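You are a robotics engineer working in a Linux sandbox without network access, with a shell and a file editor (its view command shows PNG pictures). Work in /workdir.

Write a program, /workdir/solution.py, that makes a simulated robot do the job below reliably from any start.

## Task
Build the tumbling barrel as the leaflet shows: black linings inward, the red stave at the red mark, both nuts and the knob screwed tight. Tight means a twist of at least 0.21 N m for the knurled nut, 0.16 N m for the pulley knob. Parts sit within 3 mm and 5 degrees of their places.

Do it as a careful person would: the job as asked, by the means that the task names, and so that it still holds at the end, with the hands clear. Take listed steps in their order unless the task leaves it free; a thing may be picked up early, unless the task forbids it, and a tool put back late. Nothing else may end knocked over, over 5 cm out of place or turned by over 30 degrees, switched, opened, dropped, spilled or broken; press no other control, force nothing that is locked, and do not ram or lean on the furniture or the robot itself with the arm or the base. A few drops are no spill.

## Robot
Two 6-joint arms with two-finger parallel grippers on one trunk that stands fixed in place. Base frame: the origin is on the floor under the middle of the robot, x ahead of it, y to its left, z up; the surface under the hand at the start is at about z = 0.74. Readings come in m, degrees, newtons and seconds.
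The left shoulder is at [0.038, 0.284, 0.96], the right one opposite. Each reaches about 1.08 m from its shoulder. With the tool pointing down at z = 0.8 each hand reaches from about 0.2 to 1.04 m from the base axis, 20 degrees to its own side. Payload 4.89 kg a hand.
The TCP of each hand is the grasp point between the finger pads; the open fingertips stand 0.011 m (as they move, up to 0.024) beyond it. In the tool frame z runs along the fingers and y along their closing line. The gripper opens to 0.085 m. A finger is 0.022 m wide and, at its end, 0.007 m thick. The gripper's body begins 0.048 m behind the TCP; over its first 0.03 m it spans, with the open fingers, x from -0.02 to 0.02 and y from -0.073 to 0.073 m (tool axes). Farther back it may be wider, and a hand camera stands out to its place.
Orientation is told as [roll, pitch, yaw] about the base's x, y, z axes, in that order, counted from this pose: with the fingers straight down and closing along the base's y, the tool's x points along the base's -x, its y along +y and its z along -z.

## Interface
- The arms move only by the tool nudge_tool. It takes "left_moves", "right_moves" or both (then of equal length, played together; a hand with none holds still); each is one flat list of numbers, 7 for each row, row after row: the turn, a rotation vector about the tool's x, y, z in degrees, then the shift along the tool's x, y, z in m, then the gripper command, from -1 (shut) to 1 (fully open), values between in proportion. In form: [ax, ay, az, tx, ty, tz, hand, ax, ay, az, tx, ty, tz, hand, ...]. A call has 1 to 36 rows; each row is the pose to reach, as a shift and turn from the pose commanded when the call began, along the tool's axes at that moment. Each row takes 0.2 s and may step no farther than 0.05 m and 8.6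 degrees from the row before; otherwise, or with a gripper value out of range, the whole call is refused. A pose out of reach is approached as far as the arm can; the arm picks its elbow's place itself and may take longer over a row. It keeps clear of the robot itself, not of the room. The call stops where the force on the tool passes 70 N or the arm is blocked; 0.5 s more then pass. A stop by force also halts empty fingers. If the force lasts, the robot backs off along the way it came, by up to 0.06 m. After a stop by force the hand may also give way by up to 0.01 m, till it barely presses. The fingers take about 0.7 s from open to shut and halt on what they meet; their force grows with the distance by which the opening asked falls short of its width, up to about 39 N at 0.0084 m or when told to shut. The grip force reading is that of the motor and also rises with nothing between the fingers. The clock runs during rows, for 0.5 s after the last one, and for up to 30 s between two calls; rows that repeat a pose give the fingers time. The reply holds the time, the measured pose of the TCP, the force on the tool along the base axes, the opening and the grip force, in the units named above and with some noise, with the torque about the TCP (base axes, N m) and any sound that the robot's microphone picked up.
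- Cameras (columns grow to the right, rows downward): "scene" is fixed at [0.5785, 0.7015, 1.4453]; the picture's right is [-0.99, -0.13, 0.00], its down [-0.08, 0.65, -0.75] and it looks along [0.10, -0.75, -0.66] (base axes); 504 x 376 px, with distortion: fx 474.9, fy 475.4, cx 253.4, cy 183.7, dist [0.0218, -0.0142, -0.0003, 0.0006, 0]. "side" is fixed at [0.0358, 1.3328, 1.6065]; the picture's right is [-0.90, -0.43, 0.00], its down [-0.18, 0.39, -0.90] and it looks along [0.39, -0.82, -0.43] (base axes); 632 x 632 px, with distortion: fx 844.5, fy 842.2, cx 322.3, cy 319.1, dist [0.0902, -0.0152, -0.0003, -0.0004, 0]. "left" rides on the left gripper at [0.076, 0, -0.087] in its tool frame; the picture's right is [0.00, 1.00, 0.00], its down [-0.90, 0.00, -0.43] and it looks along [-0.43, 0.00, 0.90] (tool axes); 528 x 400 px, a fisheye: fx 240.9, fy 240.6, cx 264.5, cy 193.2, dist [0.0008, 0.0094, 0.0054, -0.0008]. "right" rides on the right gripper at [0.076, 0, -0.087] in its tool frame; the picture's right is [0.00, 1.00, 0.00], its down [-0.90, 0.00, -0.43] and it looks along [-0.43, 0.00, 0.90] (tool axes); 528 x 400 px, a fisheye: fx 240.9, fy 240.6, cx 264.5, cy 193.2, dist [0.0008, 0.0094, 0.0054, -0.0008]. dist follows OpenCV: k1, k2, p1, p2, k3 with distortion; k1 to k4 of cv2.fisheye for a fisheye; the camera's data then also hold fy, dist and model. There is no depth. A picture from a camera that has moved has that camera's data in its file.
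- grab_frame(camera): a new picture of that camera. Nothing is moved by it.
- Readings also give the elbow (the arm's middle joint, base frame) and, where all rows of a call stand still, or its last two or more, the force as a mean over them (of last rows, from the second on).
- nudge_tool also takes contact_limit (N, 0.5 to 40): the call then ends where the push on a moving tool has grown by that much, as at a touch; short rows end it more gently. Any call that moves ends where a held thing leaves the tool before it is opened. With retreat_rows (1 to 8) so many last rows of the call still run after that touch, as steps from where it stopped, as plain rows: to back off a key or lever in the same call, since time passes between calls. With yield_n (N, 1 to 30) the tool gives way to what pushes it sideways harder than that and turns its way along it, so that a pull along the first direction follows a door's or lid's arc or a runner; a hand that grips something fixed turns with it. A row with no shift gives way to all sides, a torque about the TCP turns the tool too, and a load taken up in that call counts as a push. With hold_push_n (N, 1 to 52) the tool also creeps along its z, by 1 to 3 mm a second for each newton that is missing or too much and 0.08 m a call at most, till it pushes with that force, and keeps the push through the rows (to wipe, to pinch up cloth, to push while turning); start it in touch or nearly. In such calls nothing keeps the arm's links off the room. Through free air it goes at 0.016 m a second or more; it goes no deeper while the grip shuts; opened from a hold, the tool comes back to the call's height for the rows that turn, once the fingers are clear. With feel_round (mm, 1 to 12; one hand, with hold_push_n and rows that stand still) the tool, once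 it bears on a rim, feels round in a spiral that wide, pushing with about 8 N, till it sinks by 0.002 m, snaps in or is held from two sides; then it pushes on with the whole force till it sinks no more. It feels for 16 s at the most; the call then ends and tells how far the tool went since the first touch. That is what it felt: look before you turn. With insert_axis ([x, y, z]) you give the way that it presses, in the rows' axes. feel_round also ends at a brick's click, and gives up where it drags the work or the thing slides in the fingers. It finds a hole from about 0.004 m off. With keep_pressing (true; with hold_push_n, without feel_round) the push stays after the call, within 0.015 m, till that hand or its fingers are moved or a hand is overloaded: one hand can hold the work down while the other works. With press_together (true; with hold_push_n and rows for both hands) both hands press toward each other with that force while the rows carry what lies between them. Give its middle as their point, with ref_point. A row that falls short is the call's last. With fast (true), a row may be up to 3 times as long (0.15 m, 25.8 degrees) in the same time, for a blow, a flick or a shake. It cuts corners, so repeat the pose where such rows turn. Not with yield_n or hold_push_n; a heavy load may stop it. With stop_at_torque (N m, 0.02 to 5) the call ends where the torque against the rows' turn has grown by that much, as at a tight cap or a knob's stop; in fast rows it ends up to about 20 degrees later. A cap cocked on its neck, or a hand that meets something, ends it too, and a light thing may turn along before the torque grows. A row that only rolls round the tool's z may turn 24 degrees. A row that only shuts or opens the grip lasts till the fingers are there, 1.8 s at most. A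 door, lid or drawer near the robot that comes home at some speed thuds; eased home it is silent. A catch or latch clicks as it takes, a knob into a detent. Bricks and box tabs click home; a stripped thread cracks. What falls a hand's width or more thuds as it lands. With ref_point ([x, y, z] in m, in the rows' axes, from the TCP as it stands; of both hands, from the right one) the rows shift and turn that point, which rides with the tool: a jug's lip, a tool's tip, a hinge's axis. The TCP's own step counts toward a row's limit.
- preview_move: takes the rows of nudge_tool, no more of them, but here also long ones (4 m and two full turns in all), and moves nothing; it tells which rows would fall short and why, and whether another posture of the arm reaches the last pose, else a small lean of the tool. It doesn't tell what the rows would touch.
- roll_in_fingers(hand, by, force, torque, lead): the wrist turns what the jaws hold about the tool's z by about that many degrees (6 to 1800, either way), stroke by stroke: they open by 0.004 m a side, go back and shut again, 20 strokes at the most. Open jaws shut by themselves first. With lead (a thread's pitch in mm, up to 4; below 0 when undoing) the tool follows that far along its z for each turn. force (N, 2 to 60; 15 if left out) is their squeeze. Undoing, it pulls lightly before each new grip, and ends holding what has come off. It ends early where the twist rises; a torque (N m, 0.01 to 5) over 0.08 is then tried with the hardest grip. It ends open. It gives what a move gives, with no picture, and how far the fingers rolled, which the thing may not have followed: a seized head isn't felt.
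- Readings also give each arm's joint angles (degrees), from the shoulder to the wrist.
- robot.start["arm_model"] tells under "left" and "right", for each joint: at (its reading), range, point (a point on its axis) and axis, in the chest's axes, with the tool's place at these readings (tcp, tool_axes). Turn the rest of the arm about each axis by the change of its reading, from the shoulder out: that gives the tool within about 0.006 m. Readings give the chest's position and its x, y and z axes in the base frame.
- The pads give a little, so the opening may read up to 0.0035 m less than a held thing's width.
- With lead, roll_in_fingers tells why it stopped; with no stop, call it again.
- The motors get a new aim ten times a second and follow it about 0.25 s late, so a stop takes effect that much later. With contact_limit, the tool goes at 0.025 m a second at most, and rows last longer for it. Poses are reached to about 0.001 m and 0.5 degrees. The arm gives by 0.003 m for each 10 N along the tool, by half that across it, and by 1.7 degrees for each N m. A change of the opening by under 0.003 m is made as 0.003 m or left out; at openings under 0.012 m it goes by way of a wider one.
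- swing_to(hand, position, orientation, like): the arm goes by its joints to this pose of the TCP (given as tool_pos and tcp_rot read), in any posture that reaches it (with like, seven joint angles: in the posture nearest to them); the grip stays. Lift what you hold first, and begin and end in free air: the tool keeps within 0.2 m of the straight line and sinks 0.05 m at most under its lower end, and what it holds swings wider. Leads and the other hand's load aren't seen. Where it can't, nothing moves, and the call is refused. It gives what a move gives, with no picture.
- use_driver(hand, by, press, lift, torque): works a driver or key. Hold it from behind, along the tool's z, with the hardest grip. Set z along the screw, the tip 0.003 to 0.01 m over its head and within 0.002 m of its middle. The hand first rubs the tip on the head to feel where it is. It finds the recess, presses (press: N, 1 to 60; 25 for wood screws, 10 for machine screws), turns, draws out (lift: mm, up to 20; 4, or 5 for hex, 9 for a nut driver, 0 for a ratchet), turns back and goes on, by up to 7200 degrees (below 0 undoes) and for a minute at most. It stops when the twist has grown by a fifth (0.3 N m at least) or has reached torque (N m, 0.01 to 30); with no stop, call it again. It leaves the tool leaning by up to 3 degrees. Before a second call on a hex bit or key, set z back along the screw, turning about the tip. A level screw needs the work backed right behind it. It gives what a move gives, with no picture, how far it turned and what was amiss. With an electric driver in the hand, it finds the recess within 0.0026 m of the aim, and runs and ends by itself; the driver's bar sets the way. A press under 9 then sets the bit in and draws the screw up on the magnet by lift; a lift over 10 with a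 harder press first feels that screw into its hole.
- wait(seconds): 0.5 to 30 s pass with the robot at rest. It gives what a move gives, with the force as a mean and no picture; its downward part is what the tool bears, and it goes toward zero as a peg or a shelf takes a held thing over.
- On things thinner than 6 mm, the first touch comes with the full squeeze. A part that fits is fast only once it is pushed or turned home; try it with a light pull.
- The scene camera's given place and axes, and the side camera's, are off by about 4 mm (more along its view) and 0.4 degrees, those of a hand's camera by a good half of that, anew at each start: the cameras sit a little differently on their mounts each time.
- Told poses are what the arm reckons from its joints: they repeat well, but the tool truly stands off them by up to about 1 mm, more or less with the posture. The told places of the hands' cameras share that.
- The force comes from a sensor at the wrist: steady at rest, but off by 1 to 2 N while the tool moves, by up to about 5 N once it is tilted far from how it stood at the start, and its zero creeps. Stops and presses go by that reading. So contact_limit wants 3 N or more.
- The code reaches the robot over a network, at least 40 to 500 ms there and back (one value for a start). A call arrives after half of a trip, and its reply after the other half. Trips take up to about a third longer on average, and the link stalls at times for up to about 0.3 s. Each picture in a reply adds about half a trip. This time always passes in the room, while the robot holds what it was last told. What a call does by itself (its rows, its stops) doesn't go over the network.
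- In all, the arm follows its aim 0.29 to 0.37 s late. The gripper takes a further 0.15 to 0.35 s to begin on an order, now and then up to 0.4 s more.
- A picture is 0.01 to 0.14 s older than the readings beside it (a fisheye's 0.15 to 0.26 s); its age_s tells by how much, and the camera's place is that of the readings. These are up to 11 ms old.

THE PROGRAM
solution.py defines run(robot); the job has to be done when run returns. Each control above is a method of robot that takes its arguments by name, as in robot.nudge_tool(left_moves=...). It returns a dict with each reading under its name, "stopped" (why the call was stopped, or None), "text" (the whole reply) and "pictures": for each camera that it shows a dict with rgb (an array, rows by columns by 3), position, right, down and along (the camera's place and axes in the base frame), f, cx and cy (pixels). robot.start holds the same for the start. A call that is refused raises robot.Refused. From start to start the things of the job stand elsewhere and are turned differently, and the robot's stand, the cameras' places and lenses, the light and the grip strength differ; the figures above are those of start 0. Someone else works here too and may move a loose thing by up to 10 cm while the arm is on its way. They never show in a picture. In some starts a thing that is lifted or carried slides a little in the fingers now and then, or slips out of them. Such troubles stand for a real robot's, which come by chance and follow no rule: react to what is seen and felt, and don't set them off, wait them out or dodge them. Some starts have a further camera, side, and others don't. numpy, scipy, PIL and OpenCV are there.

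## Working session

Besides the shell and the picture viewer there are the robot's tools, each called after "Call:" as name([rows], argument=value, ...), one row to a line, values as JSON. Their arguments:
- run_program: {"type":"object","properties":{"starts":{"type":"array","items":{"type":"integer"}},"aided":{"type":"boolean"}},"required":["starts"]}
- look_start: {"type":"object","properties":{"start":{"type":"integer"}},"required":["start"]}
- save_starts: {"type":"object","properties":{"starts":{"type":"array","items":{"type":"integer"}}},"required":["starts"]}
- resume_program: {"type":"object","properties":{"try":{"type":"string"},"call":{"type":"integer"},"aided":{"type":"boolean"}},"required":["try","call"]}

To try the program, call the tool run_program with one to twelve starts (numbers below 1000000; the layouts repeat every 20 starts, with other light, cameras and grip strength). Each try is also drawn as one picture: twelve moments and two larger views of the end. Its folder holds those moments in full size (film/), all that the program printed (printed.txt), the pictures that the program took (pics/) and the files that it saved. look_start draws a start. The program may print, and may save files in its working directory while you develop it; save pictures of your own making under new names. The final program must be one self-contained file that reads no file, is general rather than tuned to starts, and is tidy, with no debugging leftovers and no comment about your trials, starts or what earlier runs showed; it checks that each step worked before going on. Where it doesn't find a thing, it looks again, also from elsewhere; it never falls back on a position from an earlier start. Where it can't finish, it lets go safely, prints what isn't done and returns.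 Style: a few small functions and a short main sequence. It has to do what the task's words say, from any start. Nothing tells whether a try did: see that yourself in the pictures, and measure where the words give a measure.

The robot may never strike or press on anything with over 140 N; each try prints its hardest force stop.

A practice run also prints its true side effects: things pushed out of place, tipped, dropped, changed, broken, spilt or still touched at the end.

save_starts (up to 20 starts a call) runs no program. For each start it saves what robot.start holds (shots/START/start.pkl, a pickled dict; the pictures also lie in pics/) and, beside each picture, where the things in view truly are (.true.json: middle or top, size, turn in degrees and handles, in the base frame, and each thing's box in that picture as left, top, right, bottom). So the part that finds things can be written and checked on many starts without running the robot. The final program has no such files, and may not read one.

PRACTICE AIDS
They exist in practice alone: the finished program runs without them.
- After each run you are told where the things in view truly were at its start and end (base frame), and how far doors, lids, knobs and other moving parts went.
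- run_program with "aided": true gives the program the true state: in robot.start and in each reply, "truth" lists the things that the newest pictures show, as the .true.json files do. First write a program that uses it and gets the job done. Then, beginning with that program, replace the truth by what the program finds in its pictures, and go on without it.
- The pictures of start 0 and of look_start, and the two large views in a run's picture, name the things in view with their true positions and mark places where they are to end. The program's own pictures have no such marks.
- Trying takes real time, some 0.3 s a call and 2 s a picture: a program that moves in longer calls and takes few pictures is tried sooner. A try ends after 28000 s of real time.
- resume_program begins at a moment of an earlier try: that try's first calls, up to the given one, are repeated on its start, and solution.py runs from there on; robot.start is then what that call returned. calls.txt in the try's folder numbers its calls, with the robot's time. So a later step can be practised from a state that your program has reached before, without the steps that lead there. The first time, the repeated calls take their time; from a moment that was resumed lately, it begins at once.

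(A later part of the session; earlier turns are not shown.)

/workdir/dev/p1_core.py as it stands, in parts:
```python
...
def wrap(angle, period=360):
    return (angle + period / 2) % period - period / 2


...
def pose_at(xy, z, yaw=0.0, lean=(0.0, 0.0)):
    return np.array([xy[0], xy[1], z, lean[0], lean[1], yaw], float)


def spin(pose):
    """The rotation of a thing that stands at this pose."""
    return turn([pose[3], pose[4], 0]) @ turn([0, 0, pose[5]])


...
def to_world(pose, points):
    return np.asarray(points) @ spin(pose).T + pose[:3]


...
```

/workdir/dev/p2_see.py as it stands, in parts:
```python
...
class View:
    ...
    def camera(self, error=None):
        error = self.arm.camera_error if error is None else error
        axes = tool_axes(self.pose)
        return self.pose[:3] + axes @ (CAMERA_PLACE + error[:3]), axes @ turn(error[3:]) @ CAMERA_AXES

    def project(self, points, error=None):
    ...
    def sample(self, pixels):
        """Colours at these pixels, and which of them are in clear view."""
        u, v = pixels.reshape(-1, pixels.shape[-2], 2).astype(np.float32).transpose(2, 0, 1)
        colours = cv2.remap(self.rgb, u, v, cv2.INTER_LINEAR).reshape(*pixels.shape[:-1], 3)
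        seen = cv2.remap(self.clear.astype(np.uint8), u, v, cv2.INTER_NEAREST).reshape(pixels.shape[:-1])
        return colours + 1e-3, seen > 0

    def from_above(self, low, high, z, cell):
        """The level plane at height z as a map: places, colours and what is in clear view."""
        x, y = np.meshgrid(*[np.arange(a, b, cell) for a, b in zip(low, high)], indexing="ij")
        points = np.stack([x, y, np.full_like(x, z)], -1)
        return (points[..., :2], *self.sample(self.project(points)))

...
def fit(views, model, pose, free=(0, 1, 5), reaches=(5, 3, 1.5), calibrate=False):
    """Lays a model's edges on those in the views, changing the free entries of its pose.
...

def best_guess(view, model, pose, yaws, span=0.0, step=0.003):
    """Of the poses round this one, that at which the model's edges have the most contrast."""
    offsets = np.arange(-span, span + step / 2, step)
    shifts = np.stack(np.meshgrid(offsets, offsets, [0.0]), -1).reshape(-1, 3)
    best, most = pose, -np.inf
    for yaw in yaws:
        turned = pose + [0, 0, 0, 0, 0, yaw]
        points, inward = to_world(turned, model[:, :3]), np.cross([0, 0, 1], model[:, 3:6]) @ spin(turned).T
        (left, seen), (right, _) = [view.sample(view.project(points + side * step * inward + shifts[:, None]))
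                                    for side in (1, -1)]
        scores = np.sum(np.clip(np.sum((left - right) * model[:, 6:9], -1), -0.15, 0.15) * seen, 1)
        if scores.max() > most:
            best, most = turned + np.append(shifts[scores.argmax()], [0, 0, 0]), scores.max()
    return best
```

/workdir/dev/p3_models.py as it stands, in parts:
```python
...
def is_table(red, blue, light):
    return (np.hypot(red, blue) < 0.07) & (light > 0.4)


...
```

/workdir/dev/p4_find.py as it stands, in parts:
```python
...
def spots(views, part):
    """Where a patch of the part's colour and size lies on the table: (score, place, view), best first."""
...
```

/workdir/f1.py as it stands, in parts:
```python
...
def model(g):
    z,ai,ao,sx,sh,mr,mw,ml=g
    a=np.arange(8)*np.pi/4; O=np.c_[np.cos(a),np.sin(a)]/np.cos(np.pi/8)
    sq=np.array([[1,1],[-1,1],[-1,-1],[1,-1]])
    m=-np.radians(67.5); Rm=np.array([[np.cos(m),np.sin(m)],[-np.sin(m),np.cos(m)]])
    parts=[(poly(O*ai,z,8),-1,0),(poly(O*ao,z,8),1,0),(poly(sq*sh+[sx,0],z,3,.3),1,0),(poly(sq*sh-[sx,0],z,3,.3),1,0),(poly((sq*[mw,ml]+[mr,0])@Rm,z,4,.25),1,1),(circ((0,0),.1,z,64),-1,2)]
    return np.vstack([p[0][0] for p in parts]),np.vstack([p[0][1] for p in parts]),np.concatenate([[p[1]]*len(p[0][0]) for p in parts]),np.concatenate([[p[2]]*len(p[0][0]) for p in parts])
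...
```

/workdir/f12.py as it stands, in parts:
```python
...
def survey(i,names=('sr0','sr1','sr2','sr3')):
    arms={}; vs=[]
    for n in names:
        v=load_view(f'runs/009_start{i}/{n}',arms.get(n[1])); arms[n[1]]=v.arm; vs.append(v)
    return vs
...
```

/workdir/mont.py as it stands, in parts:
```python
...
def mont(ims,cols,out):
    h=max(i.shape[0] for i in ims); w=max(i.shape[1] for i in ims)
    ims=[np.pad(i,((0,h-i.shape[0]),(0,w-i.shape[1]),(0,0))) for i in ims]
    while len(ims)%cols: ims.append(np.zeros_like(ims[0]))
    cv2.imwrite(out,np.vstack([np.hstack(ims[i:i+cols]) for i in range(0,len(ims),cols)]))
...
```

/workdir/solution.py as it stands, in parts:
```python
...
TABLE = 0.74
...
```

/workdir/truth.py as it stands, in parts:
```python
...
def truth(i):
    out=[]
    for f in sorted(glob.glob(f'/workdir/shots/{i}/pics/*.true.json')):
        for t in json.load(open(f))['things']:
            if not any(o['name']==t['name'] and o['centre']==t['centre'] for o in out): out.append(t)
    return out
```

```bash
cd /workdir && for f in e6 e7 e8 e10 e11; do echo "#### $f"; cat dev/$f.py; done; cat f12.py f13.py; cat mont.py truth.py
```

```text
#### e6
def calib(a,F):
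    th=bearing(F[:3]-a.base); vs=[]
    for k,(dy,z,off) in enumerate([(-85,0.94,0.03),(0,0.94,0.04),(0,1.02,-0.06),(85,0.94,0.03)]):
        a.go(a.within_reach(pose_at(F[:2]+off*heading(th+dy),z,th+dy))); vs.append(look(a))
    p,m=fit(vs,FOOT,F,reaches=(14,9,5,3,1.5,1.5),calibrate=True); print('calib',p,m,a.camera_error); return p
def run(robot):
    L,R=Arm(robot,'left'),Arm(robot,'right'); c=truth(robot)
    for a in (L,R): View(a,robot.start['pictures'][a.side])
    f,y=c('barrel foot'); L.go(pose_at((0.35,0.45),1.06)); FR=calib(R,pose_at(f,TABLE,y))
    R.go(R.aim+0.1*UP,pose_at((0.35,-0.35),1.06))
    F=calib(L,pose_at(f,TABLE,y))
    T=robot.start['truth']; T=T['things'] if isinstance(T,dict) else T
    S=[t for t in T if 'stave' in t['name']]; C=np.mean([t['centre'][:2] for t in S],0)+(F[:2]-f[:2]); n=S[0]['yaw']-90
    at=lambda u,v: C+u*heading(n)+v*heading(n+90)
    for k,(u,sx) in enumerate([(-0.04,-0.03),(0.04,0.03)]):
        p=pose_at(at(u,0.105),0.856,n-90); L.opening=0.034
        L.go(L.aim*[1,1,0,1,1,1]+1.0*UP,p+0.14*UP,p+0.04*UP)
        L.go(p,step=0.02); L.grip(0); L.go(p+0.03*UP,step=0.01); L.go(p+0.18*UP); show(L,'up')
        yaw=-20+wrap(F[5]+20,180); q=pose_at(to_world(F,[sx,0,0]),FOOT_TOP+0.11,yaw)
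        L.go(q+0.155*UP,q+0.004*UP); L.rest(); snap(L,f'bover{k}'); show(L,'over',q+0.004*UP)
        L.go(q-0.003*UP,step=0.002); L.rest(); show(L,'in',q); L.go(q-0.018*UP,step=0.003); show(L,'down',q)
        L.rest(); show(L,'rest',q); snap(L,f'bdown{k}')
        L.grip(0.03); show(L,'open',q); w=L.aim+0.05*UP; L.go(w); show(L,'back',w); snap(L,f'bdone{k}')
    spots=sorted([(u,v) for u in (-.075,-.025,.025,.075) for v in (-.04,.04)])
    for k,(u,v) in enumerate(spots):
        a=F[5]+MARK+45*k; th=bearing(F[:3]-L.base)
        s=1 if abs(wrap(a+90-th))<=90 else -1; yaw=th+wrap(a+180-90*s-th)
        p=pose_at(at(u,v),0.868,n-90*s); L.opening=0.034
        L.go(L.aim*[1,1,0,1,1,1]+0.96*UP,p+0.09*UP,p+0.04*UP)
        L.go(p,step=0.02); L.grip(0); L.go(p+0.03*UP,step=0.01); L.go(p+0.172*UP)
        q=pose_at(F[:2]+0.0629*heading(a),FOOT_TOP+0.122,yaw); out=pose_at(0.004*heading(a),0)
        L.go(q+out+0.148*UP,q+out+0.004*UP); L.go(q+0.004*UP)
        L.go(q-0.018*UP,step=0.004)
        L.grip(0.022); w=L.aim+0.05*UP; L.go(w); L.rest()
    L.go(L.aim+0.05*UP,pose_at(F[:2]+(0.076,0),1.0)); L.rest(); L.go(pose_at((0.35,0.45),1.06)); checkpoint('staves',robot,L=L,R=R,F=FR,T=T)
#### e7
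def run(robot):
    st=restore('011_start11/state_staves.pkl',robot); L,R,F,T=st['L'],st['R'],st['F'],st['T']
    g=lambda n,k=0:[pose_at(t['centre'],TABLE,t['yaw']) for t in T if n in t['name']][k]
    P=g('plate'); yaw=wrap(P[5]-90,180)
    R.go(pose_at(P[:2]+0.04*heading(yaw),0.93,yaw)); P,m=fit([look(R)],PLATE,P,reaches=(8,5,3,1.5)); print('plate',P,m)
    yaw=wrap(P[5]-90,180); p=pose_at(P,0.785,yaw); R.opening=0.055
    R.go(p+0.05*UP); R.go(p,step=0.02); R.grip(0); q,m=fit([look(R)],PLATE,P,free=range(6)); print('ref',(q-P)*[1000,1000,1000,1,1,1],m)
    R.go(p+0.02*UP,step=0.01); R.go(p+0.2*UP)
    t=pose_at(F,0.912+0.045,wrap(F[5]-90,180)); R.go(t+0.03*UP,t); v=look(R); snap(R,'pover'); show(R,'over',t)
    G=pose_at(R.pose,R.pose[2]-0.045,F[5]); q,m=fit([v],PLATE,G,free=range(6)); print('held',(q-G)*[1000,1000,1000,1,1,1],m)
    for z in (0.900,0.885,0.876):
        w=t+(z-0.912)*UP; R.play(R.rows_to(w,step=0.002),contact_limit=6); show(R,f'z{z}',w)
    for k in range(12):
        w=R.aim-0.0015*UP; R.play([w]*3); show(R,'step',w)
        if R.force[2]>25: break
    snap(R,'pdown'); R.go(R.aim+0.004*UP); R.grip(0.055); R.go(R.aim+0.06*UP); R.go(pose_at(F[:2]+0.04*heading(t[5]),1.06,t[5])); v=look(R); snap(R,'pdone')
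    q,m=fit([v],PLATE,pose_at(F,0.864,F[5]),free=range(6),reaches=(8,5,3,1.5)); print('seated',q,m,F)
    checkpoint('plate',robot,L=L,R=R,F=F,T=T)
    R.go(pose_at((0.6,-0.3),1.06)); R.rest(); snap(R,'survey')
#### e8
def run(robot):
    st=restore('012_start11/state_plate.pkl',robot); L,R,F,T=st['L'],st['R'],st['F'],st['T']
    g=lambda n,k=0:[pose_at(t['centre'],TABLE,t['yaw']) for t in T if n in t['name']][k]
    def pick(name,P,model,r,yaw=0,free=(0,1)):
        R.opening=min(0.085,2*r+0.024)
        R.go(R.aim*[1,1,0,1,1,1]+0.98*UP,pose_at(P[:2]+0.04*heading(yaw),0.98,yaw),pose_at(P[:2]+0.04*heading(yaw),0.9,yaw)); v=look(R); snap(R,name+'_far')
        P,m=fit([v],model,P,free=free,reaches=(8,5,3,1.5)); print(name,P,m)
        p=pose_at(P,TABLE+fingertip(2*r)+0.0015,yaw)
        R.go(p+0.04*UP); v=look(R); snap(R,name+'_near'); Q,m=fit([v],model,P,free=free); print('  near',(Q-P)[[0,1,5]]*[1000,1000,1],m)
        R.go(p,step=0.02); R.grip(0); show(R,'  grip',p); R.rest(); snap(R,name+'_in'); off=P-R.pose; R.go(p+0.02*UP,step=0.01); R.go(p*[1,1,0,1,1,1]+0.99*UP); R.rest(); snap(R,name+'_up')
        return P,off
    for k,x in enumerate((-ROD_SPAN,ROD_SPAN)):
        P,off=pick(f'spacer{k}',g('spacer',k),SPACER,0.0104)
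        t=pose_at(to_world(F,[x,0,0])-off[:3],0.882-off[2],0)
        R.go(t*[1,1,0,1,1,1]+0.99*UP,t+0.03*UP); R.rest(); snap(R,f'spacer{k}_over'); show(R,'  over',t)
        R.play(R.rows_to(t-0.001*UP,step=0.002),contact_limit=5); show(R,'  down',t)
        R.grip(0.036); R.go(t+0.05*UP); R.rest(); snap(R,f'spacer{k}_done')
    checkpoint('spacers',robot,L=L,R=R,F=F,T=T)
    for k,x in enumerate((-ROD_SPAN,ROD_SPAN)):
        P,off=pick(f'nut{k}',[g('nut'),pose_at((0.459,-0.333),TABLE)][k],NUT,0.0133)
        t=pose_at(to_world(F,[x,0,0])-off[:3],0.908-off[2],0)
        R.go(t*[1,1,0,1,1,1]+0.99*UP,t+0.004*UP); R.rest(); snap(R,f'nut{k}_over'); show(R,'  over',t)
        R.play(R.rows_to(t-0.018*UP,step=0.001),contact_limit=4); show(R,'  down',t); R.rest(); snap(R,f'nut{k}_down')
        for j in range(3):
            r=R.note(robot.roll_in_fingers(hand='right',by=1800,force=15,torque=0.32,lead=1.25)); show(R,'  roll',t); print(r['text'][:400], [k for k in r if 'right' not in k and 'left' not in k])
            snap(R,f'nut{k}_roll{j}')
            if r['stopped']: break
        R.opening=0.042; R.go(R.aim+0.05*UP); R.rest(); snap(R,f'nut{k}_done')
    checkpoint('nuts',robot,L=L,R=R,F=F,T=T)
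#### e10
def run(robot):
    st=restore('014_start11/state_nut0.pkl',robot); L,R,F,T=st['L'],st['R'],st['F'],st['T']
    def pick(P,r,yaw=0,up=0.0015):
        R.opening=min(0.085,2*r+0.024)
        p=pose_at(P,TABLE+fingertip(2*r)+up,yaw)
        R.go(R.aim*[1,1,0,1,1,1]+0.98*UP,p*[1,1,0,1,1,1]+0.98*UP,p+0.04*UP)
        R.go(p,step=0.02); R.grip(0); show(R,'grip'); off=P-R.pose; R.go(p+0.02*UP,step=0.01); R.go(p*[1,1,0,1,1,1]+1.0*UP)
        return off
    M=np.vstack([NUT,circle(.0045,.013,-BRIGHT,16,shows=1)])
    def roll(by,lead=0.0,n=None,**o):
        a=R.aim.copy(); n=n or int(np.ceil(abs(by)/23.5))
        return R.play([a-np.array([0,0,lead*by/360,0,0,by])*(i+1)/n for i in range(n)],**o)
    def trace(step,limit):
        out=[]; t0=0.03
        while R.aim[5]>-125:
            roll(step,0.00125); out.append(f'{R.torque[2]-t0:.2f}/{np.hypot(*R.force[:2]):.0f}/{R.force[2]:.0f}')
            if R.torque[2]-t0>limit: break
        print('  trace',step,R.pose[2].round(4),*out); return R.torque[2]-t0>limit
    off=pick(pose_at((0.4534,-0.3326),TABLE),0.0133,0)
    t=pose_at(to_world(F,[ROD_SPAN,0,0]),0.908-off[2],165)
    R.go(t*[1,1,0,1,1,1]+0.99*UP,t+0.004*UP); R.go(t-0.004*UP,step=0.001); show(R,'in',t); R.play(R.rows_to(t-0.013*UP,step=0.001),contact_limit=5); show(R,'  down',t)
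    for j in range(6):
        roll(300,0.00125); R.grip(0.036); roll(-300); R.grip(0)
    for j in range(4):
        if trace(10,0.2): break
        R.grip(0.036); roll(R.aim[5]-165); R.grip(0)
    def where(F):
        R.grip(0.04); R.go(R.aim+0.07*UP,pose_at(F[:2]+(0.04,0),1.06)); v=look(R); snap(R,f'top{R.reply["t"]:.0f}')
        N=np.vstack([PLATE[:88]]+[circle(0.0133,0.0395,ANY,24,shows=-1,middle=(x,0)) for x in (-ROD_SPAN,ROD_SPAN)])
        q,m=fit([v],N,pose_at(F,0.864,F[5]),reaches=(12,8,5,3,1.5)); print('barrel',q,m); return q-0.124*UP
    z=R.aim[2]; F=where(F)
    for x in (-1,1,-1):
        t=pose_at(to_world(F,[x*ROD_SPAN,0,0]),z,165); R.go(t+0.07*UP,t); R.grip(0)
        for j in range(3):
            if trace(6,0.3): break
            R.grip(0.036); roll(R.aim[5]-165); R.grip(0)
        F=where(F)
    checkpoint('nuts',robot,L=L,R=R,F=F,T=T)
#### e11
def run(robot):
    st=restore('016_start11/state_nuts.pkl',robot); L,R,F,T=st['L'],st['R'],st['F'],st['T']
    def pick(name,P,model,r,yaw=0,free=(0,1)):
        R.opening=min(0.085,2*r+0.024)
        R.go(R.aim*[1,1,0,1,1,1]+1.0*UP,pose_at(P[:2]+0.04*heading(yaw),1.0,yaw),pose_at(P[:2]+0.04*heading(yaw),0.89,yaw)); v=look(R); snap(R,name+'_far')
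        P,m=fit([v],model,P,free=free,reaches=(5,3,1.5)); print(name,P,m)
        p=pose_at(P,TABLE+fingertip(2*r)+0.0015,yaw)
        R.go(p+0.04*UP); v=look(R); snap(R,name+'_near'); Q,m=fit([v],model,P,free=free); print('  near',(Q-P)[[0,1,5]]*[1000,1000,1],m)
        R.go(p,step=0.02); R.grip(0); show(R,'  grip',p); R.rest(); snap(R,name+'_in'); off=P-R.pose; R.go(p+0.02*UP,step=0.01); R.go(p*[1,1,0,1,1,1]+1.0*UP); R.rest(); snap(R,name+'_up')
        return P,off
    def roll(by,lead=0.0,n=None,**o):
        a=R.aim.copy(); n=n or int(np.ceil(abs(by)/23.5))
        return R.play([a-np.array([0,0,lead*by/360,0,0,by])*(i+1)/n for i in range(n)],**o)
    P,off=pick('pulley',pose_at((0.501,-0.433),TABLE,-118),PULLEY,0.0275,free=(0,1,5))
    t=pose_at(F,0.907-off[2],wrap(F[5]-P[5],90))
    R.go(t*[1,1,0,1,1,1]+1.0*UP,t+0.034*UP); R.rest(); snap(R,'pulley_over')
    for z in (0.026,0.02,0.013,0.01,0.005,0.001,-0.001): R.go(t+z*UP,step=0.002); show(R,f'  {z}',t)
    R.grip(0.075); R.go(t+0.06*UP); R.rest(); snap(R,'pulley_done')
    P,off=pick('knob',pose_at((0.858,-0.327),TABLE,-119),KNOB,0.015)
    t=pose_at(F,0.936-off[2],165)
    R.go(t*[1,1,0,1,1,1]+1.0*UP,t+0.004*UP); R.rest(); snap(R,'knob_over')
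    for z in (-0.001,-0.003): R.go(t+z*UP,step=0.002); show(R,f'  {z}',t)
    R.play(R.rows_to(t-0.013*UP,step=0.001),contact_limit=5); show(R,'  down',t)
    checkpoint('knobon',robot,L=L,R=R,F=F,T=T)
    for j in range(12):
        out=[]
        while R.aim[5]>-120:
            roll(48,0.00125); out.append(f'{R.torque[2]-0.03:.2f}/{np.hypot(*R.force[:2]):.0f}/{R.force[2]:.0f}')
            if R.torque[2]>0.11: break
        print(j,R.pose[2].round(4),R.width,*out)
        if R.torque[2]>0.11: break
        R.grip(0.04); roll(R.aim[5]-165); snap(R,f'k{j}'); R.grip(0)
    R.grip(0.04); roll(R.aim[5]-165); R.grip(0); out=[]
    for j in range(40):
        roll(6); out.append(f'{R.torque[2]-0.03:.2f}')
        if R.torque[2]>0.29: break
    print(*out); R.grip(0.05); R.go(R.aim+0.06*UP); R.rest(); snap(R,'knob_done')
from off import *
from truth import truth
import time
def survey(i,names=('sr0','sr1','sr2','sr3')):
    arms={}; vs=[]
    for n in names:
        v=load_view(f'runs/009_start{i}/{n}',arms.get(n[1])); arms[n[1]]=v.arm; vs.append(v)
    return vs
if __name__=='__main__':
  for i in (1,2,4,5,6,7,8,11,13,14):
    vs=survey(i); T=truth(i); out=[]; t0=time.time()
    for part,key in ((FOOT,'foot'),(RACK,'stave'),(SPACER,'spacer'),(NUT,'nut'),(PULLEY,'pulley'),(KNOB,'knob')):
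        S=spots(vs,part); C=[t['centre'][:2] for t in T if key in t['name'] or key=='foot' and 'plate' in t['name']]
        if key=='stave': C=[np.mean(C,0)]
        out.append(key+':'+' '.join('%.2f'%s+('(%d)'%(1000*min(np.linalg.norm(p-c) for c in C)) if C and min(np.linalg.norm(p-c) for c in C)<0.07 else '') for s,p,v in S[:3]))
    print(i,' | '.join(out),'%.1fs'%(time.time()-t0))
from f12 import *
ims=[]
for i in (1,2,4,5,6,7,8,11,13,14):
    vs=survey(i,('sl0','sl1')); T=truth(i); t0=time.time()
    a=vs[0].arm; cs=[load_view(f'runs/009_start{i}/call{k}',a) for k in (0,2,3)]
    t=[t for t in T if 'foot' in t['name']][0]; F,m=fit(cs,FOOT.edges,pose_at(t['centre'],TABLE,t['yaw']),reaches=(14,9,5,3,1.5,1.5),calibrate=True)
    S=[t for t in T if 'stave' in t['name']]; C=pose_at(np.mean([t['centre'][:2] for t in S],0),TABLE,S[0]['yaw']-90)
    out=[]
    for s,p,v in spots(vs,RACK)[:2]:
        g=best_guess(v,RACK.edges,pose_at(p,TABLE),range(0,360,6),span=0.04,step=0.005)
        q,m=fit(vs,RACK.edges,g,reaches=(6,4,2.5,1.5)); out.append(f'{s:.2f} m{m:.2f} {((q-C)[:2]*1000).round(1)} {wrap(q[5]-C[5]):.1f}')
        if len(out)==1:
            rs=[load_view(f'runs/009_start{i}/{n}',a) for n in ('rack0','rack1')]
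            q2,m=fit(rs,RACK.edges,q,reaches=(4,2.5,1.5)); out.append(f'close m{m:.2f} {((q2-C)[:2]*1000).round(1)} {wrap(q2[5]-C[5]):.1f}')
            if i in (1,8,11): ims+=[overlay(vs[1],RACK.edges,q,size=420),overlay(rs[0],RACK.edges,q2,size=420)]
    print(i,((F[:2]-t['centre'][:2])*1000).round(1),' | '.join(out),'%.1fs'%(time.time()-t0))
    vr=survey(i); out=[]
    for s,p,v in spots(vr,FOOT)[:2]:
        for part in (FOOT,PLATE):
            g=best_guess(v,part.edges,pose_at(p,TABLE),range(0,part.period,4),span=0.009); q,m=fit([v],part.edges,g); 
            t=[t for t in T if part.name in t['name']][0]; out.append(f'{part.name} m{m:.2f}'+(f' {wrap(q[5]-t["yaw"],part.period):.1f}' if np.linalg.norm(q[:2]-t['centre'][:2])<.02 else ''))
    print('   ',' | '.join(out),'%.1fs'%(time.time()-t0))
mont(ims,3,'v/a.png')
import sys,pickle,cv2,numpy as np
def load(f):
    if f.endswith('.png'): return cv2.imread(f)
    p=pickle.load(open(f,'rb'))
    return np.ascontiguousarray(p['rgb'][:,:,::-1])
def mont(ims,cols,out):
    h=max(i.shape[0] for i in ims); w=max(i.shape[1] for i in ims)
    ims=[np.pad(i,((0,h-i.shape[0]),(0,w-i.shape[1]),(0,0))) for i in ims]
    while len(ims)%cols: ims.append(np.zeros_like(ims[0]))
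    cv2.imwrite(out,np.vstack([np.hstack(ims[i:i+cols]) for i in range(0,len(ims),cols)]))
if __name__=='__main__':
    d=sys.argv[1]; cols=int(sys.argv[2]); sc=float(sys.argv[3]); crop=None; names=sys.argv[4:]
    if ',' in names[0]: crop=list(map(int,names[0].split(','))); names=names[1:]
    ims=[]
    for n in names:
        im=load(f'{d}/{n}' if '.' in n else f'{d}/{n}.pkl')
        if crop: im=im[crop[1]:crop[3],crop[0]:crop[2]]
        im=cv2.resize(im,None,fx=sc,fy=sc,interpolation=cv2.INTER_CUBIC if sc>1 else cv2.INTER_AREA)
        cv2.putText(im,n,(3,14),0,0.5,(0,255,255),1); ims.append(im)
    mont(ims,cols,'/workdir/v/a.png')
import json,glob
def truth(i):
    out=[]
    for f in sorted(glob.glob(f'/workdir/shots/{i}/pics/*.true.json')):
        for t in json.load(open(f))['things']:
            if not any(o['name']==t['name'] and o['centre']==t['centre'] for o in out): out.append(t)
    return out
```

View /workdir/start0/pics/000_side.png

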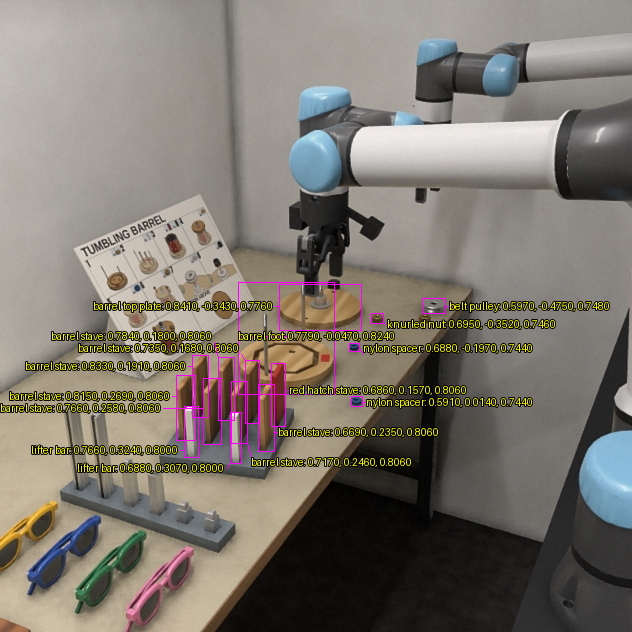

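```bash
cd /workdir && cat > lay.py <<'E'
from truth import truth
import numpy as np
for i in range(20):
    T=truth(i); g=lambda n:[t for t in T if n in t['name']]
    f=lambda t:'%.2f,%.2f'%tuple(t['centre'][:2])
    S=[t for t in g('stave') if 'holder' not in t['name']]
    C=np.mean([t['centre'][:2] for t in S],0)
    print(i,'F',*[f(t)+'/%.0f'%t['yaw'] for t in g('foot')],'R %.2f,%.2f/%.0f(%d)'%(*C,S[0]['yaw']-90,len(S)),'P',*[f(t)+'/%.0f'%t['yaw'] for t in g('plate')],'S',*map(f,g('spacer')),'N',*map(f,g('nut')),'Pu',*map(f,g('belt')),'K',*map(f,g('knob')))
print(sorted({t['name'] for i in range(20) for t in truth(i)}))
E
python3 lay.py; ls shots/0 shots/0/pics; ls runs
```

```text
0 F 0.78,-0.05/-89 R 0.75,0.21/13(8) P 0.84,-0.34/-87 S 0.59,0.01 0.69,-0.20 N 0.69,-0.35 Pu 0.60,-0.47 K
1 F 0.78,-0.01/13 R 0.76,0.24/-15(8) P 0.84,-0.26/-93 S 0.58,-0.09 0.59,0.08 N 0.62,-0.26 Pu 0.62,-0.45 K
2 F 0.58,-0.13/-86 R 0.55,0.14/-17(8) P 0.60,-0.36/-87 S 0.44,-0.19 0.44,-0.08 N 0.46,-0.30 Pu 0.85,-0.39 K
3 F 0.74,-0.01/-82 R 0.77,0.24/-7(8) P 0.76,-0.26/-164 S 0.55,-0.16 0.57,0.11 N 0.54,-0.23 Pu 0.64,-0.48 K
4 F 0.84,-0.00/-104 R 0.75,0.24/-15(8) P 0.87,-0.26/7 S 0.71,-0.39 0.67,-0.06 N 0.68,-0.18 Pu 0.80,-0.47 K
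5 F 0.61,0.00/-93 R 0.65,0.24/23(8) P 0.67,-0.25/-110 S 0.77,0.09 0.41,0.03 N 0.46,-0.16 Pu 0.56,-0.46 K
6 F 0.71,-0.00/80 R 0.69,0.24/-15(8) P 0.73,-0.25/-87 S 0.53,0.18 0.54,-0.07 N 0.58,-0.35 Pu 0.80,-0.49 K
7 F 0.86,-0.00/-100 R 0.75,0.26/-31(8) P 0.85,-0.26/-90 S 0.63,-0.22 0.69,-0.18 N 0.68,-0.09 Pu 0.91,-0.53 K
8 F 0.78,-0.11/-86 R 0.80,0.12/-19(8) P 0.82,-0.33/-92 S 0.61,0.07 0.56,-0.19 N 0.61,-0.37 Pu 0.68,-0.53 K
9 F 0.71,-0.05/-79 R 0.65,0.18/11(8) P 0.73,-0.31/-171 S 0.55,-0.31 0.49,-0.44 N 0.55,-0.37 Pu 0.84,-0.54 K
10 F 0.72,-0.02/-84 R 0.70,0.21/1(8) P 0.75,-0.26/-92 S 0.54,-0.03 0.49,0.05 N 0.60,-0.27 Pu 0.87,-0.43 K
11 F 0.62,0.02/-88 R 0.60,0.24/-8(8) P 0.68,-0.25/77 S 0.47,0.09 0.48,-0.18 N 0.46,-0.25 Pu 0.50,-0.43 K
12 F 0.77,-0.05/-86 R 0.80,0.21/20(8) P 0.80,-0.38/83 S 0.71,-0.20 0.62,0.03 N 0.76,-0.22 Pu 0.64,-0.57 K
13 F 0.61,-0.06/-77 R 0.58,0.20/23(8) P 0.65,-0.31/-92 S 0.43,-0.08 0.45,-0.28 N 0.50,-0.28 Pu 0.63,-0.50 K
14 F 0.80,-0.08/-93 R 0.83,0.19/1(8) P 0.83,-0.32/-7 S 0.69,-0.22 0.60,-0.07 N 0.64,-0.31 Pu 0.62,-0.54 K
15 F 0.75,-0.02/179 R 0.70,0.23/24(8) P 0.73,-0.25/-94 S 0.59,0.02 0.83,-0.39 N 0.56,-0.24 Pu 0.68,-0.47 K
16 F 0.72,-0.02/-89 R 0.70,0.24/-24(8) P 0.83,-0.30/-89 S 0.57,-0.13 0.90,-0.10 N 0.66,-0.15 Pu 0.57,-0.37 K
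17 F 0.73,0.01/-90 R 0.72,0.26/-6(8) P 0.72,-0.25/-71 S 0.59,0.00 0.66,-0.45 N 0.55,-0.20 Pu 0.59,-0.48 K
18 F 0.58,-0.00/-83 R 0.67,0.23/12(8) P 0.68,-0.30/175 S 0.44,0.19 0.43,0.00 N 0.51,-0.23 Pu 0.47,-0.39 K
19 F 0.82,-0.03/84 R 0.80,0.24/3(8) P 0.84,-0.26/1 S 0.66,-0.05 0.65,0.04 N 0.69,-0.24 Pu 0.79,-0.43 K
['barrel foot', 'barrel stave', 'barrel top plate', 'belt pulley', 'knurled nut', 'lifter bar', 'nylon spacer', 'red hatch stave']
shots/0:
pics
start.pkl

shots/0/pics:
000_left.json
000_left.png
000_left.true.json
000_right.json
000_right.png
000_right.true.json
000_scene.json
000_scene.png
000_scene.true.json
000_side.json
000_side.png
000_side.true.json
002_start15
003_start0
004_start0
005_start0
006_start0
007_start0
008_start0
009_start1
009_start11
009_start13
009_start14
009_start2
009_start4
009_start5
009_start6
009_start7
009_start8
010_start11
011_start11
012_start11
013_start11
014_start11
015_start11
016_start11
017_start11
```

```bash
cd /workdir && python3 - <<'E'
import cv2,numpy as np
from mont import mont
import glob
ims=[]
for i in range(20):
    f=glob.glob(f'shots/{i}/pics/*scene.png')[0]; im=cv2.imread(f); im=cv2.resize(im,None,fx=0.8,fy=0.8,interpolation=cv2.INTER_AREA); cv2.putText(im,str(i),(3,18),0,0.7,(0,255,255),2); ims.append(im)
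mont(ims,5,'v/a.png')
E
```

```text
(no output)
```

View /workdir/v/a.png

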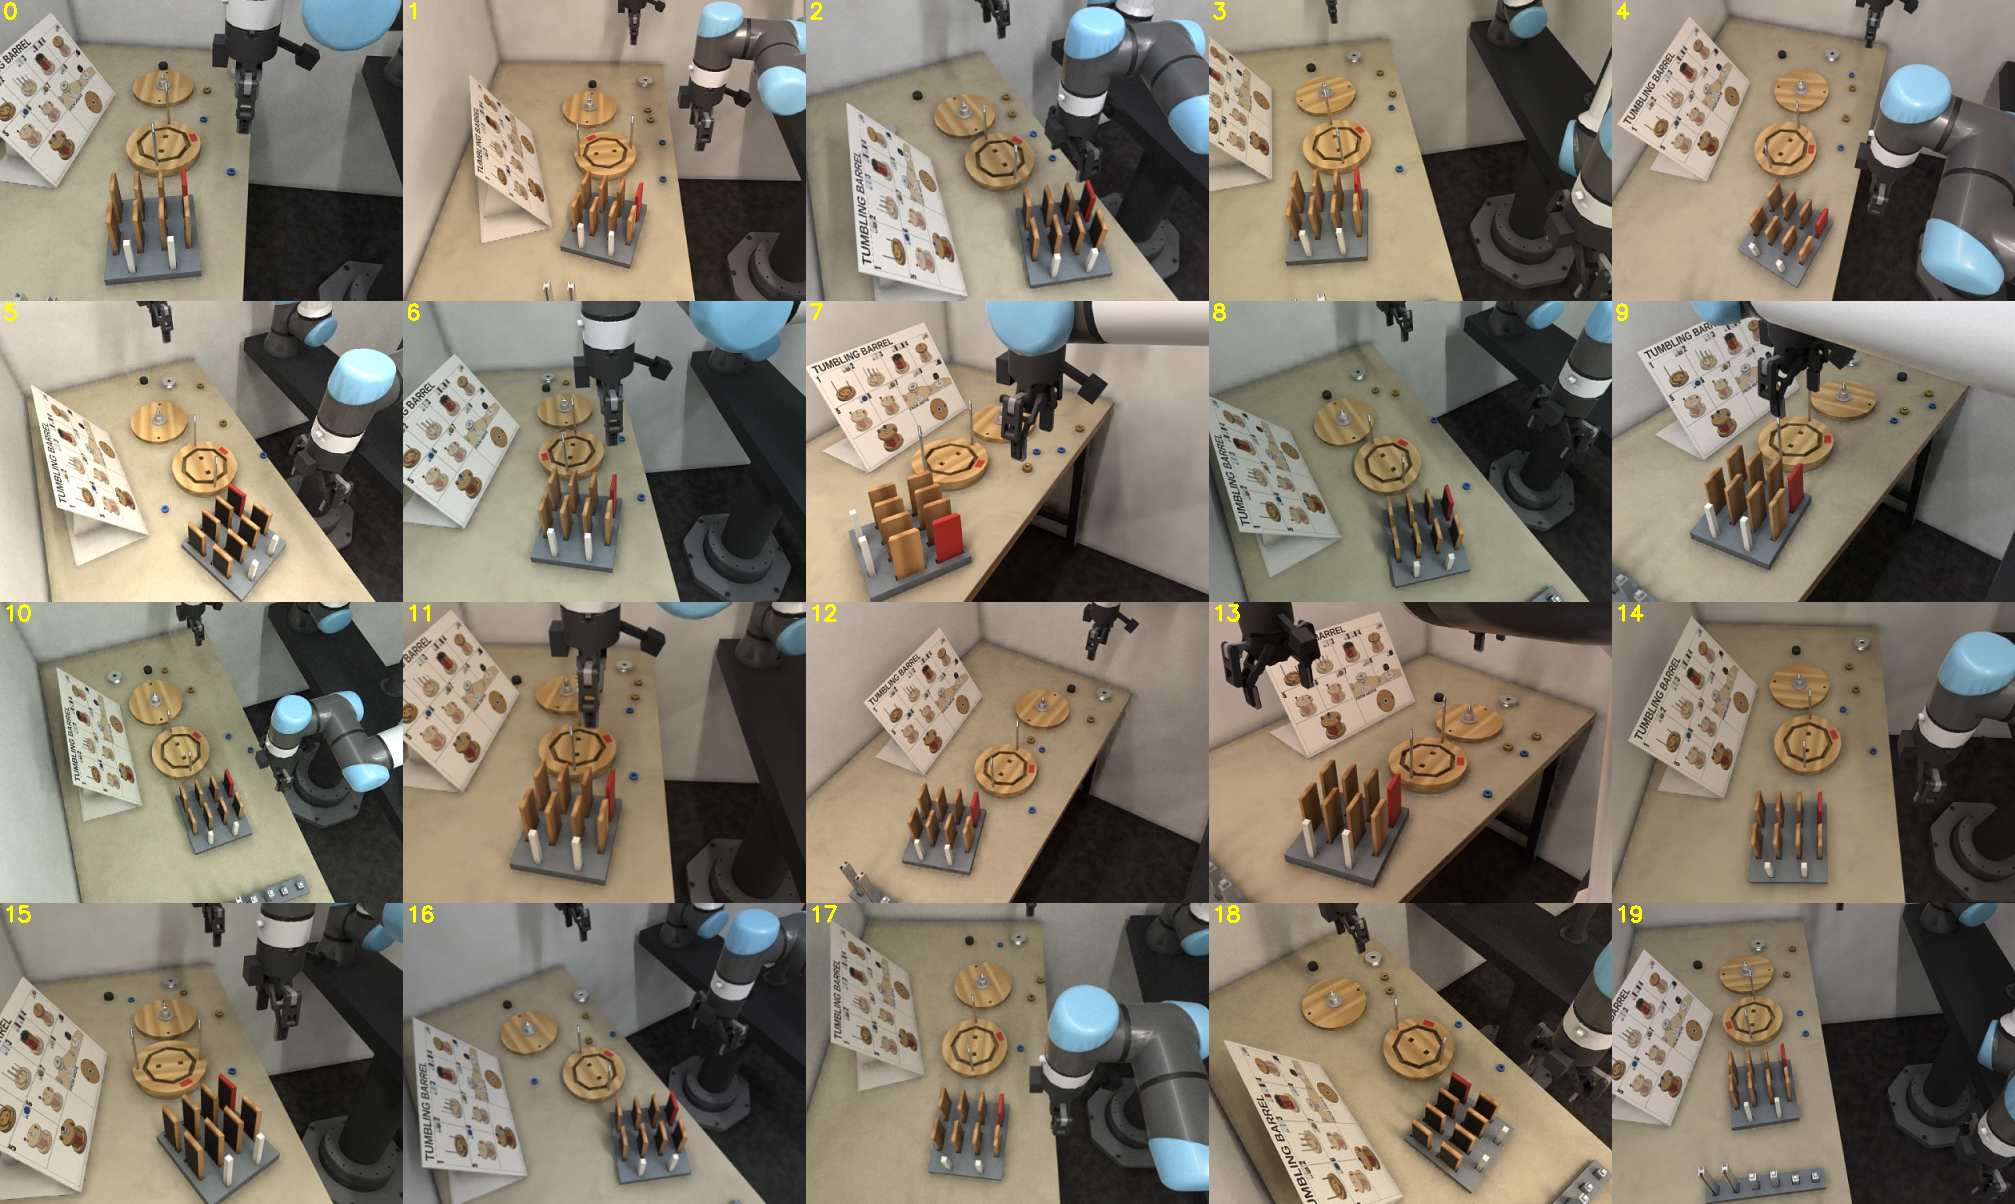

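```bash
cd /workdir && python3 - <<'E'
s=open('dev/p2_see.py').read()
i=s.index('def best_guess')
s=s[:i]+'''def contrast_at(view, model, pose, shifts, step):
    """For each shift of the pose, how well the colours on both sides of the model's edges agree with it."""
    points, inward = to_world(pose, model[:, :3]), np.cross([0, 0, 1], model[:, 3:6]) @ spin(pose).T
    (left, seen), (right, _) = [view.sample(view.project(points + side * step * inward + shifts[:, None]))
                                for side in (1, -1)]
    return np.sum(np.clip(np.sum((left - right) * model[:, 6:9], -1), -0.15, 0.15) * seen, 1)


def search(views, model, pose, yaws, span, step=0.004):
    """Tries the model all round this pose, fits it at the likeliest places and returns the best fit."""
    offsets = np.arange(-span, span + step / 2, step)
    shifts = np.stack(np.meshgrid(offsets, offsets, [0.0]), -1).reshape(-1, 3)
    turned = [pose + [0, 0, 0, 0, 0, yaw] for yaw in yaws]
    scores = np.array([sum(contrast_at(view, model[::2], at, shifts, 0.8 * step) for view in views) for at in turned])
    peaks = ndimage.maximum_filter(scores.reshape(len(yaws), len(offsets), -1), 5).reshape(scores.shape) == scores
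    likeliest = np.argwhere(peaks)[np.argsort(-scores[peaks])[:4]]
    free = (0, 1, 5) if len(yaws) > 1 else (0, 1)
    return max((fit(views, model, turned[i] + [*shifts[j], 0, 0, 0], free) for i, j in likeliest), key=lambda f: f[1])
'''
open('dev/p2_see.py','w').write(s)
E
cat > f14.py <<'E'
from f12 import *
ims=[]
for i in (1,2,4,5,6,7,8,11,13,14):
    vs=survey(i,('sl0','sl1','sr0','sr1','sr2','sr3')); T=truth(i); t0=time.time()
    S=[t for t in T if 'stave' in t['name']]; C=pose_at(np.mean([t['centre'][:2] for t in S],0),TABLE,S[0]['yaw']-90)
    out=[]
    for s,p,v in spots(vs,RACK)[:2]:
        near=sorted(vs,key=lambda v:np.linalg.norm(v.camera()[0][:2]-p))[:1]
        q,m=search(near,RACK.edges,pose_at(p,TABLE),range(0,360,5),0.06,0.005)
        out.append(f'{s:.2f} d{np.linalg.norm(p-C[:2])*1000:.0f} m{m:.2f} {((q-C)[:2]*1000).round(1)} {wrap(q[5]-C[5]):.1f}')
    print(i,' | '.join(out),'%.1fs'%(time.time()-t0))
    bare=np.any([is_table(*hue(c))&s for _,c,s in (v.from_above(MAP_LOW,MAP_HIGH,TABLE,CELL) for v in vs)],0)
    im=np.repeat((bare[::-1,::-1]*255).astype(np.uint8)[...,None],3,2); cv2.putText(im,str(i),(3,18),0,0.7,(0,255,255),2); ims.append(cv2.resize(im,None,fx=.65,fy=.65,interpolation=cv2.INTER_AREA))
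mont(ims,4,'v/a.png')
E
python3 f14.py
```

```text
1 0.21 d20 m0.36 [3.3 0.3] -0.3 | 0.13 d244 m0.16 [-24.9 187.9] -165.1 1.0s
2 0.28 d49 m0.55 [-0.7  1.8] -0.7 | 0.18 d334 m0.17 [ 69.4 347.1] -82.7 1.1s
4 0.21 d42 m0.50 [-2.4  1.9] 0.1 | 0.17 d262 m0.16 [ 58.8 281.9] -14.7 1.1s
5 0.20 d52 m0.52 [ 2.8 -0. ] 0.1 | 0.16 d254 m0.16 [-40.3 304.4] -125.5 1.1s
6 0.21 d59 m0.62 [-0.9  2.4] 0.6 | 0.18 d248 m0.16 [ 74.9 182.2] 121.7 1.2s
7 0.14 d247 m0.20 [ 75.1 278. ] 120.4 | 0.12 d37 m0.48 [-6.   1.1] -0.4 1.1s
8 0.23 d49 m0.53 [-2.3  1.6] 0.1 | 0.17 d276 m0.16 [-62.3 236.3] -161.3 1.2s
11 0.18 d54 m0.53 [-0.9 -0.9] -0.2 | 0.14 d245 m0.21 [ 11.9 277.6] -80.2 1.1s
13 0.28 d46 m0.54 [-2.7 -5.1] 0.4 | 0.17 d229 m0.17 [-10.7 194.2] 156.6 1.0s
14 0.26 d58 m0.62 [-3.3  0.6] 0.5 | 0.17 d278 m0.13 [-132.5  261.6] -116.2 1.1s
```

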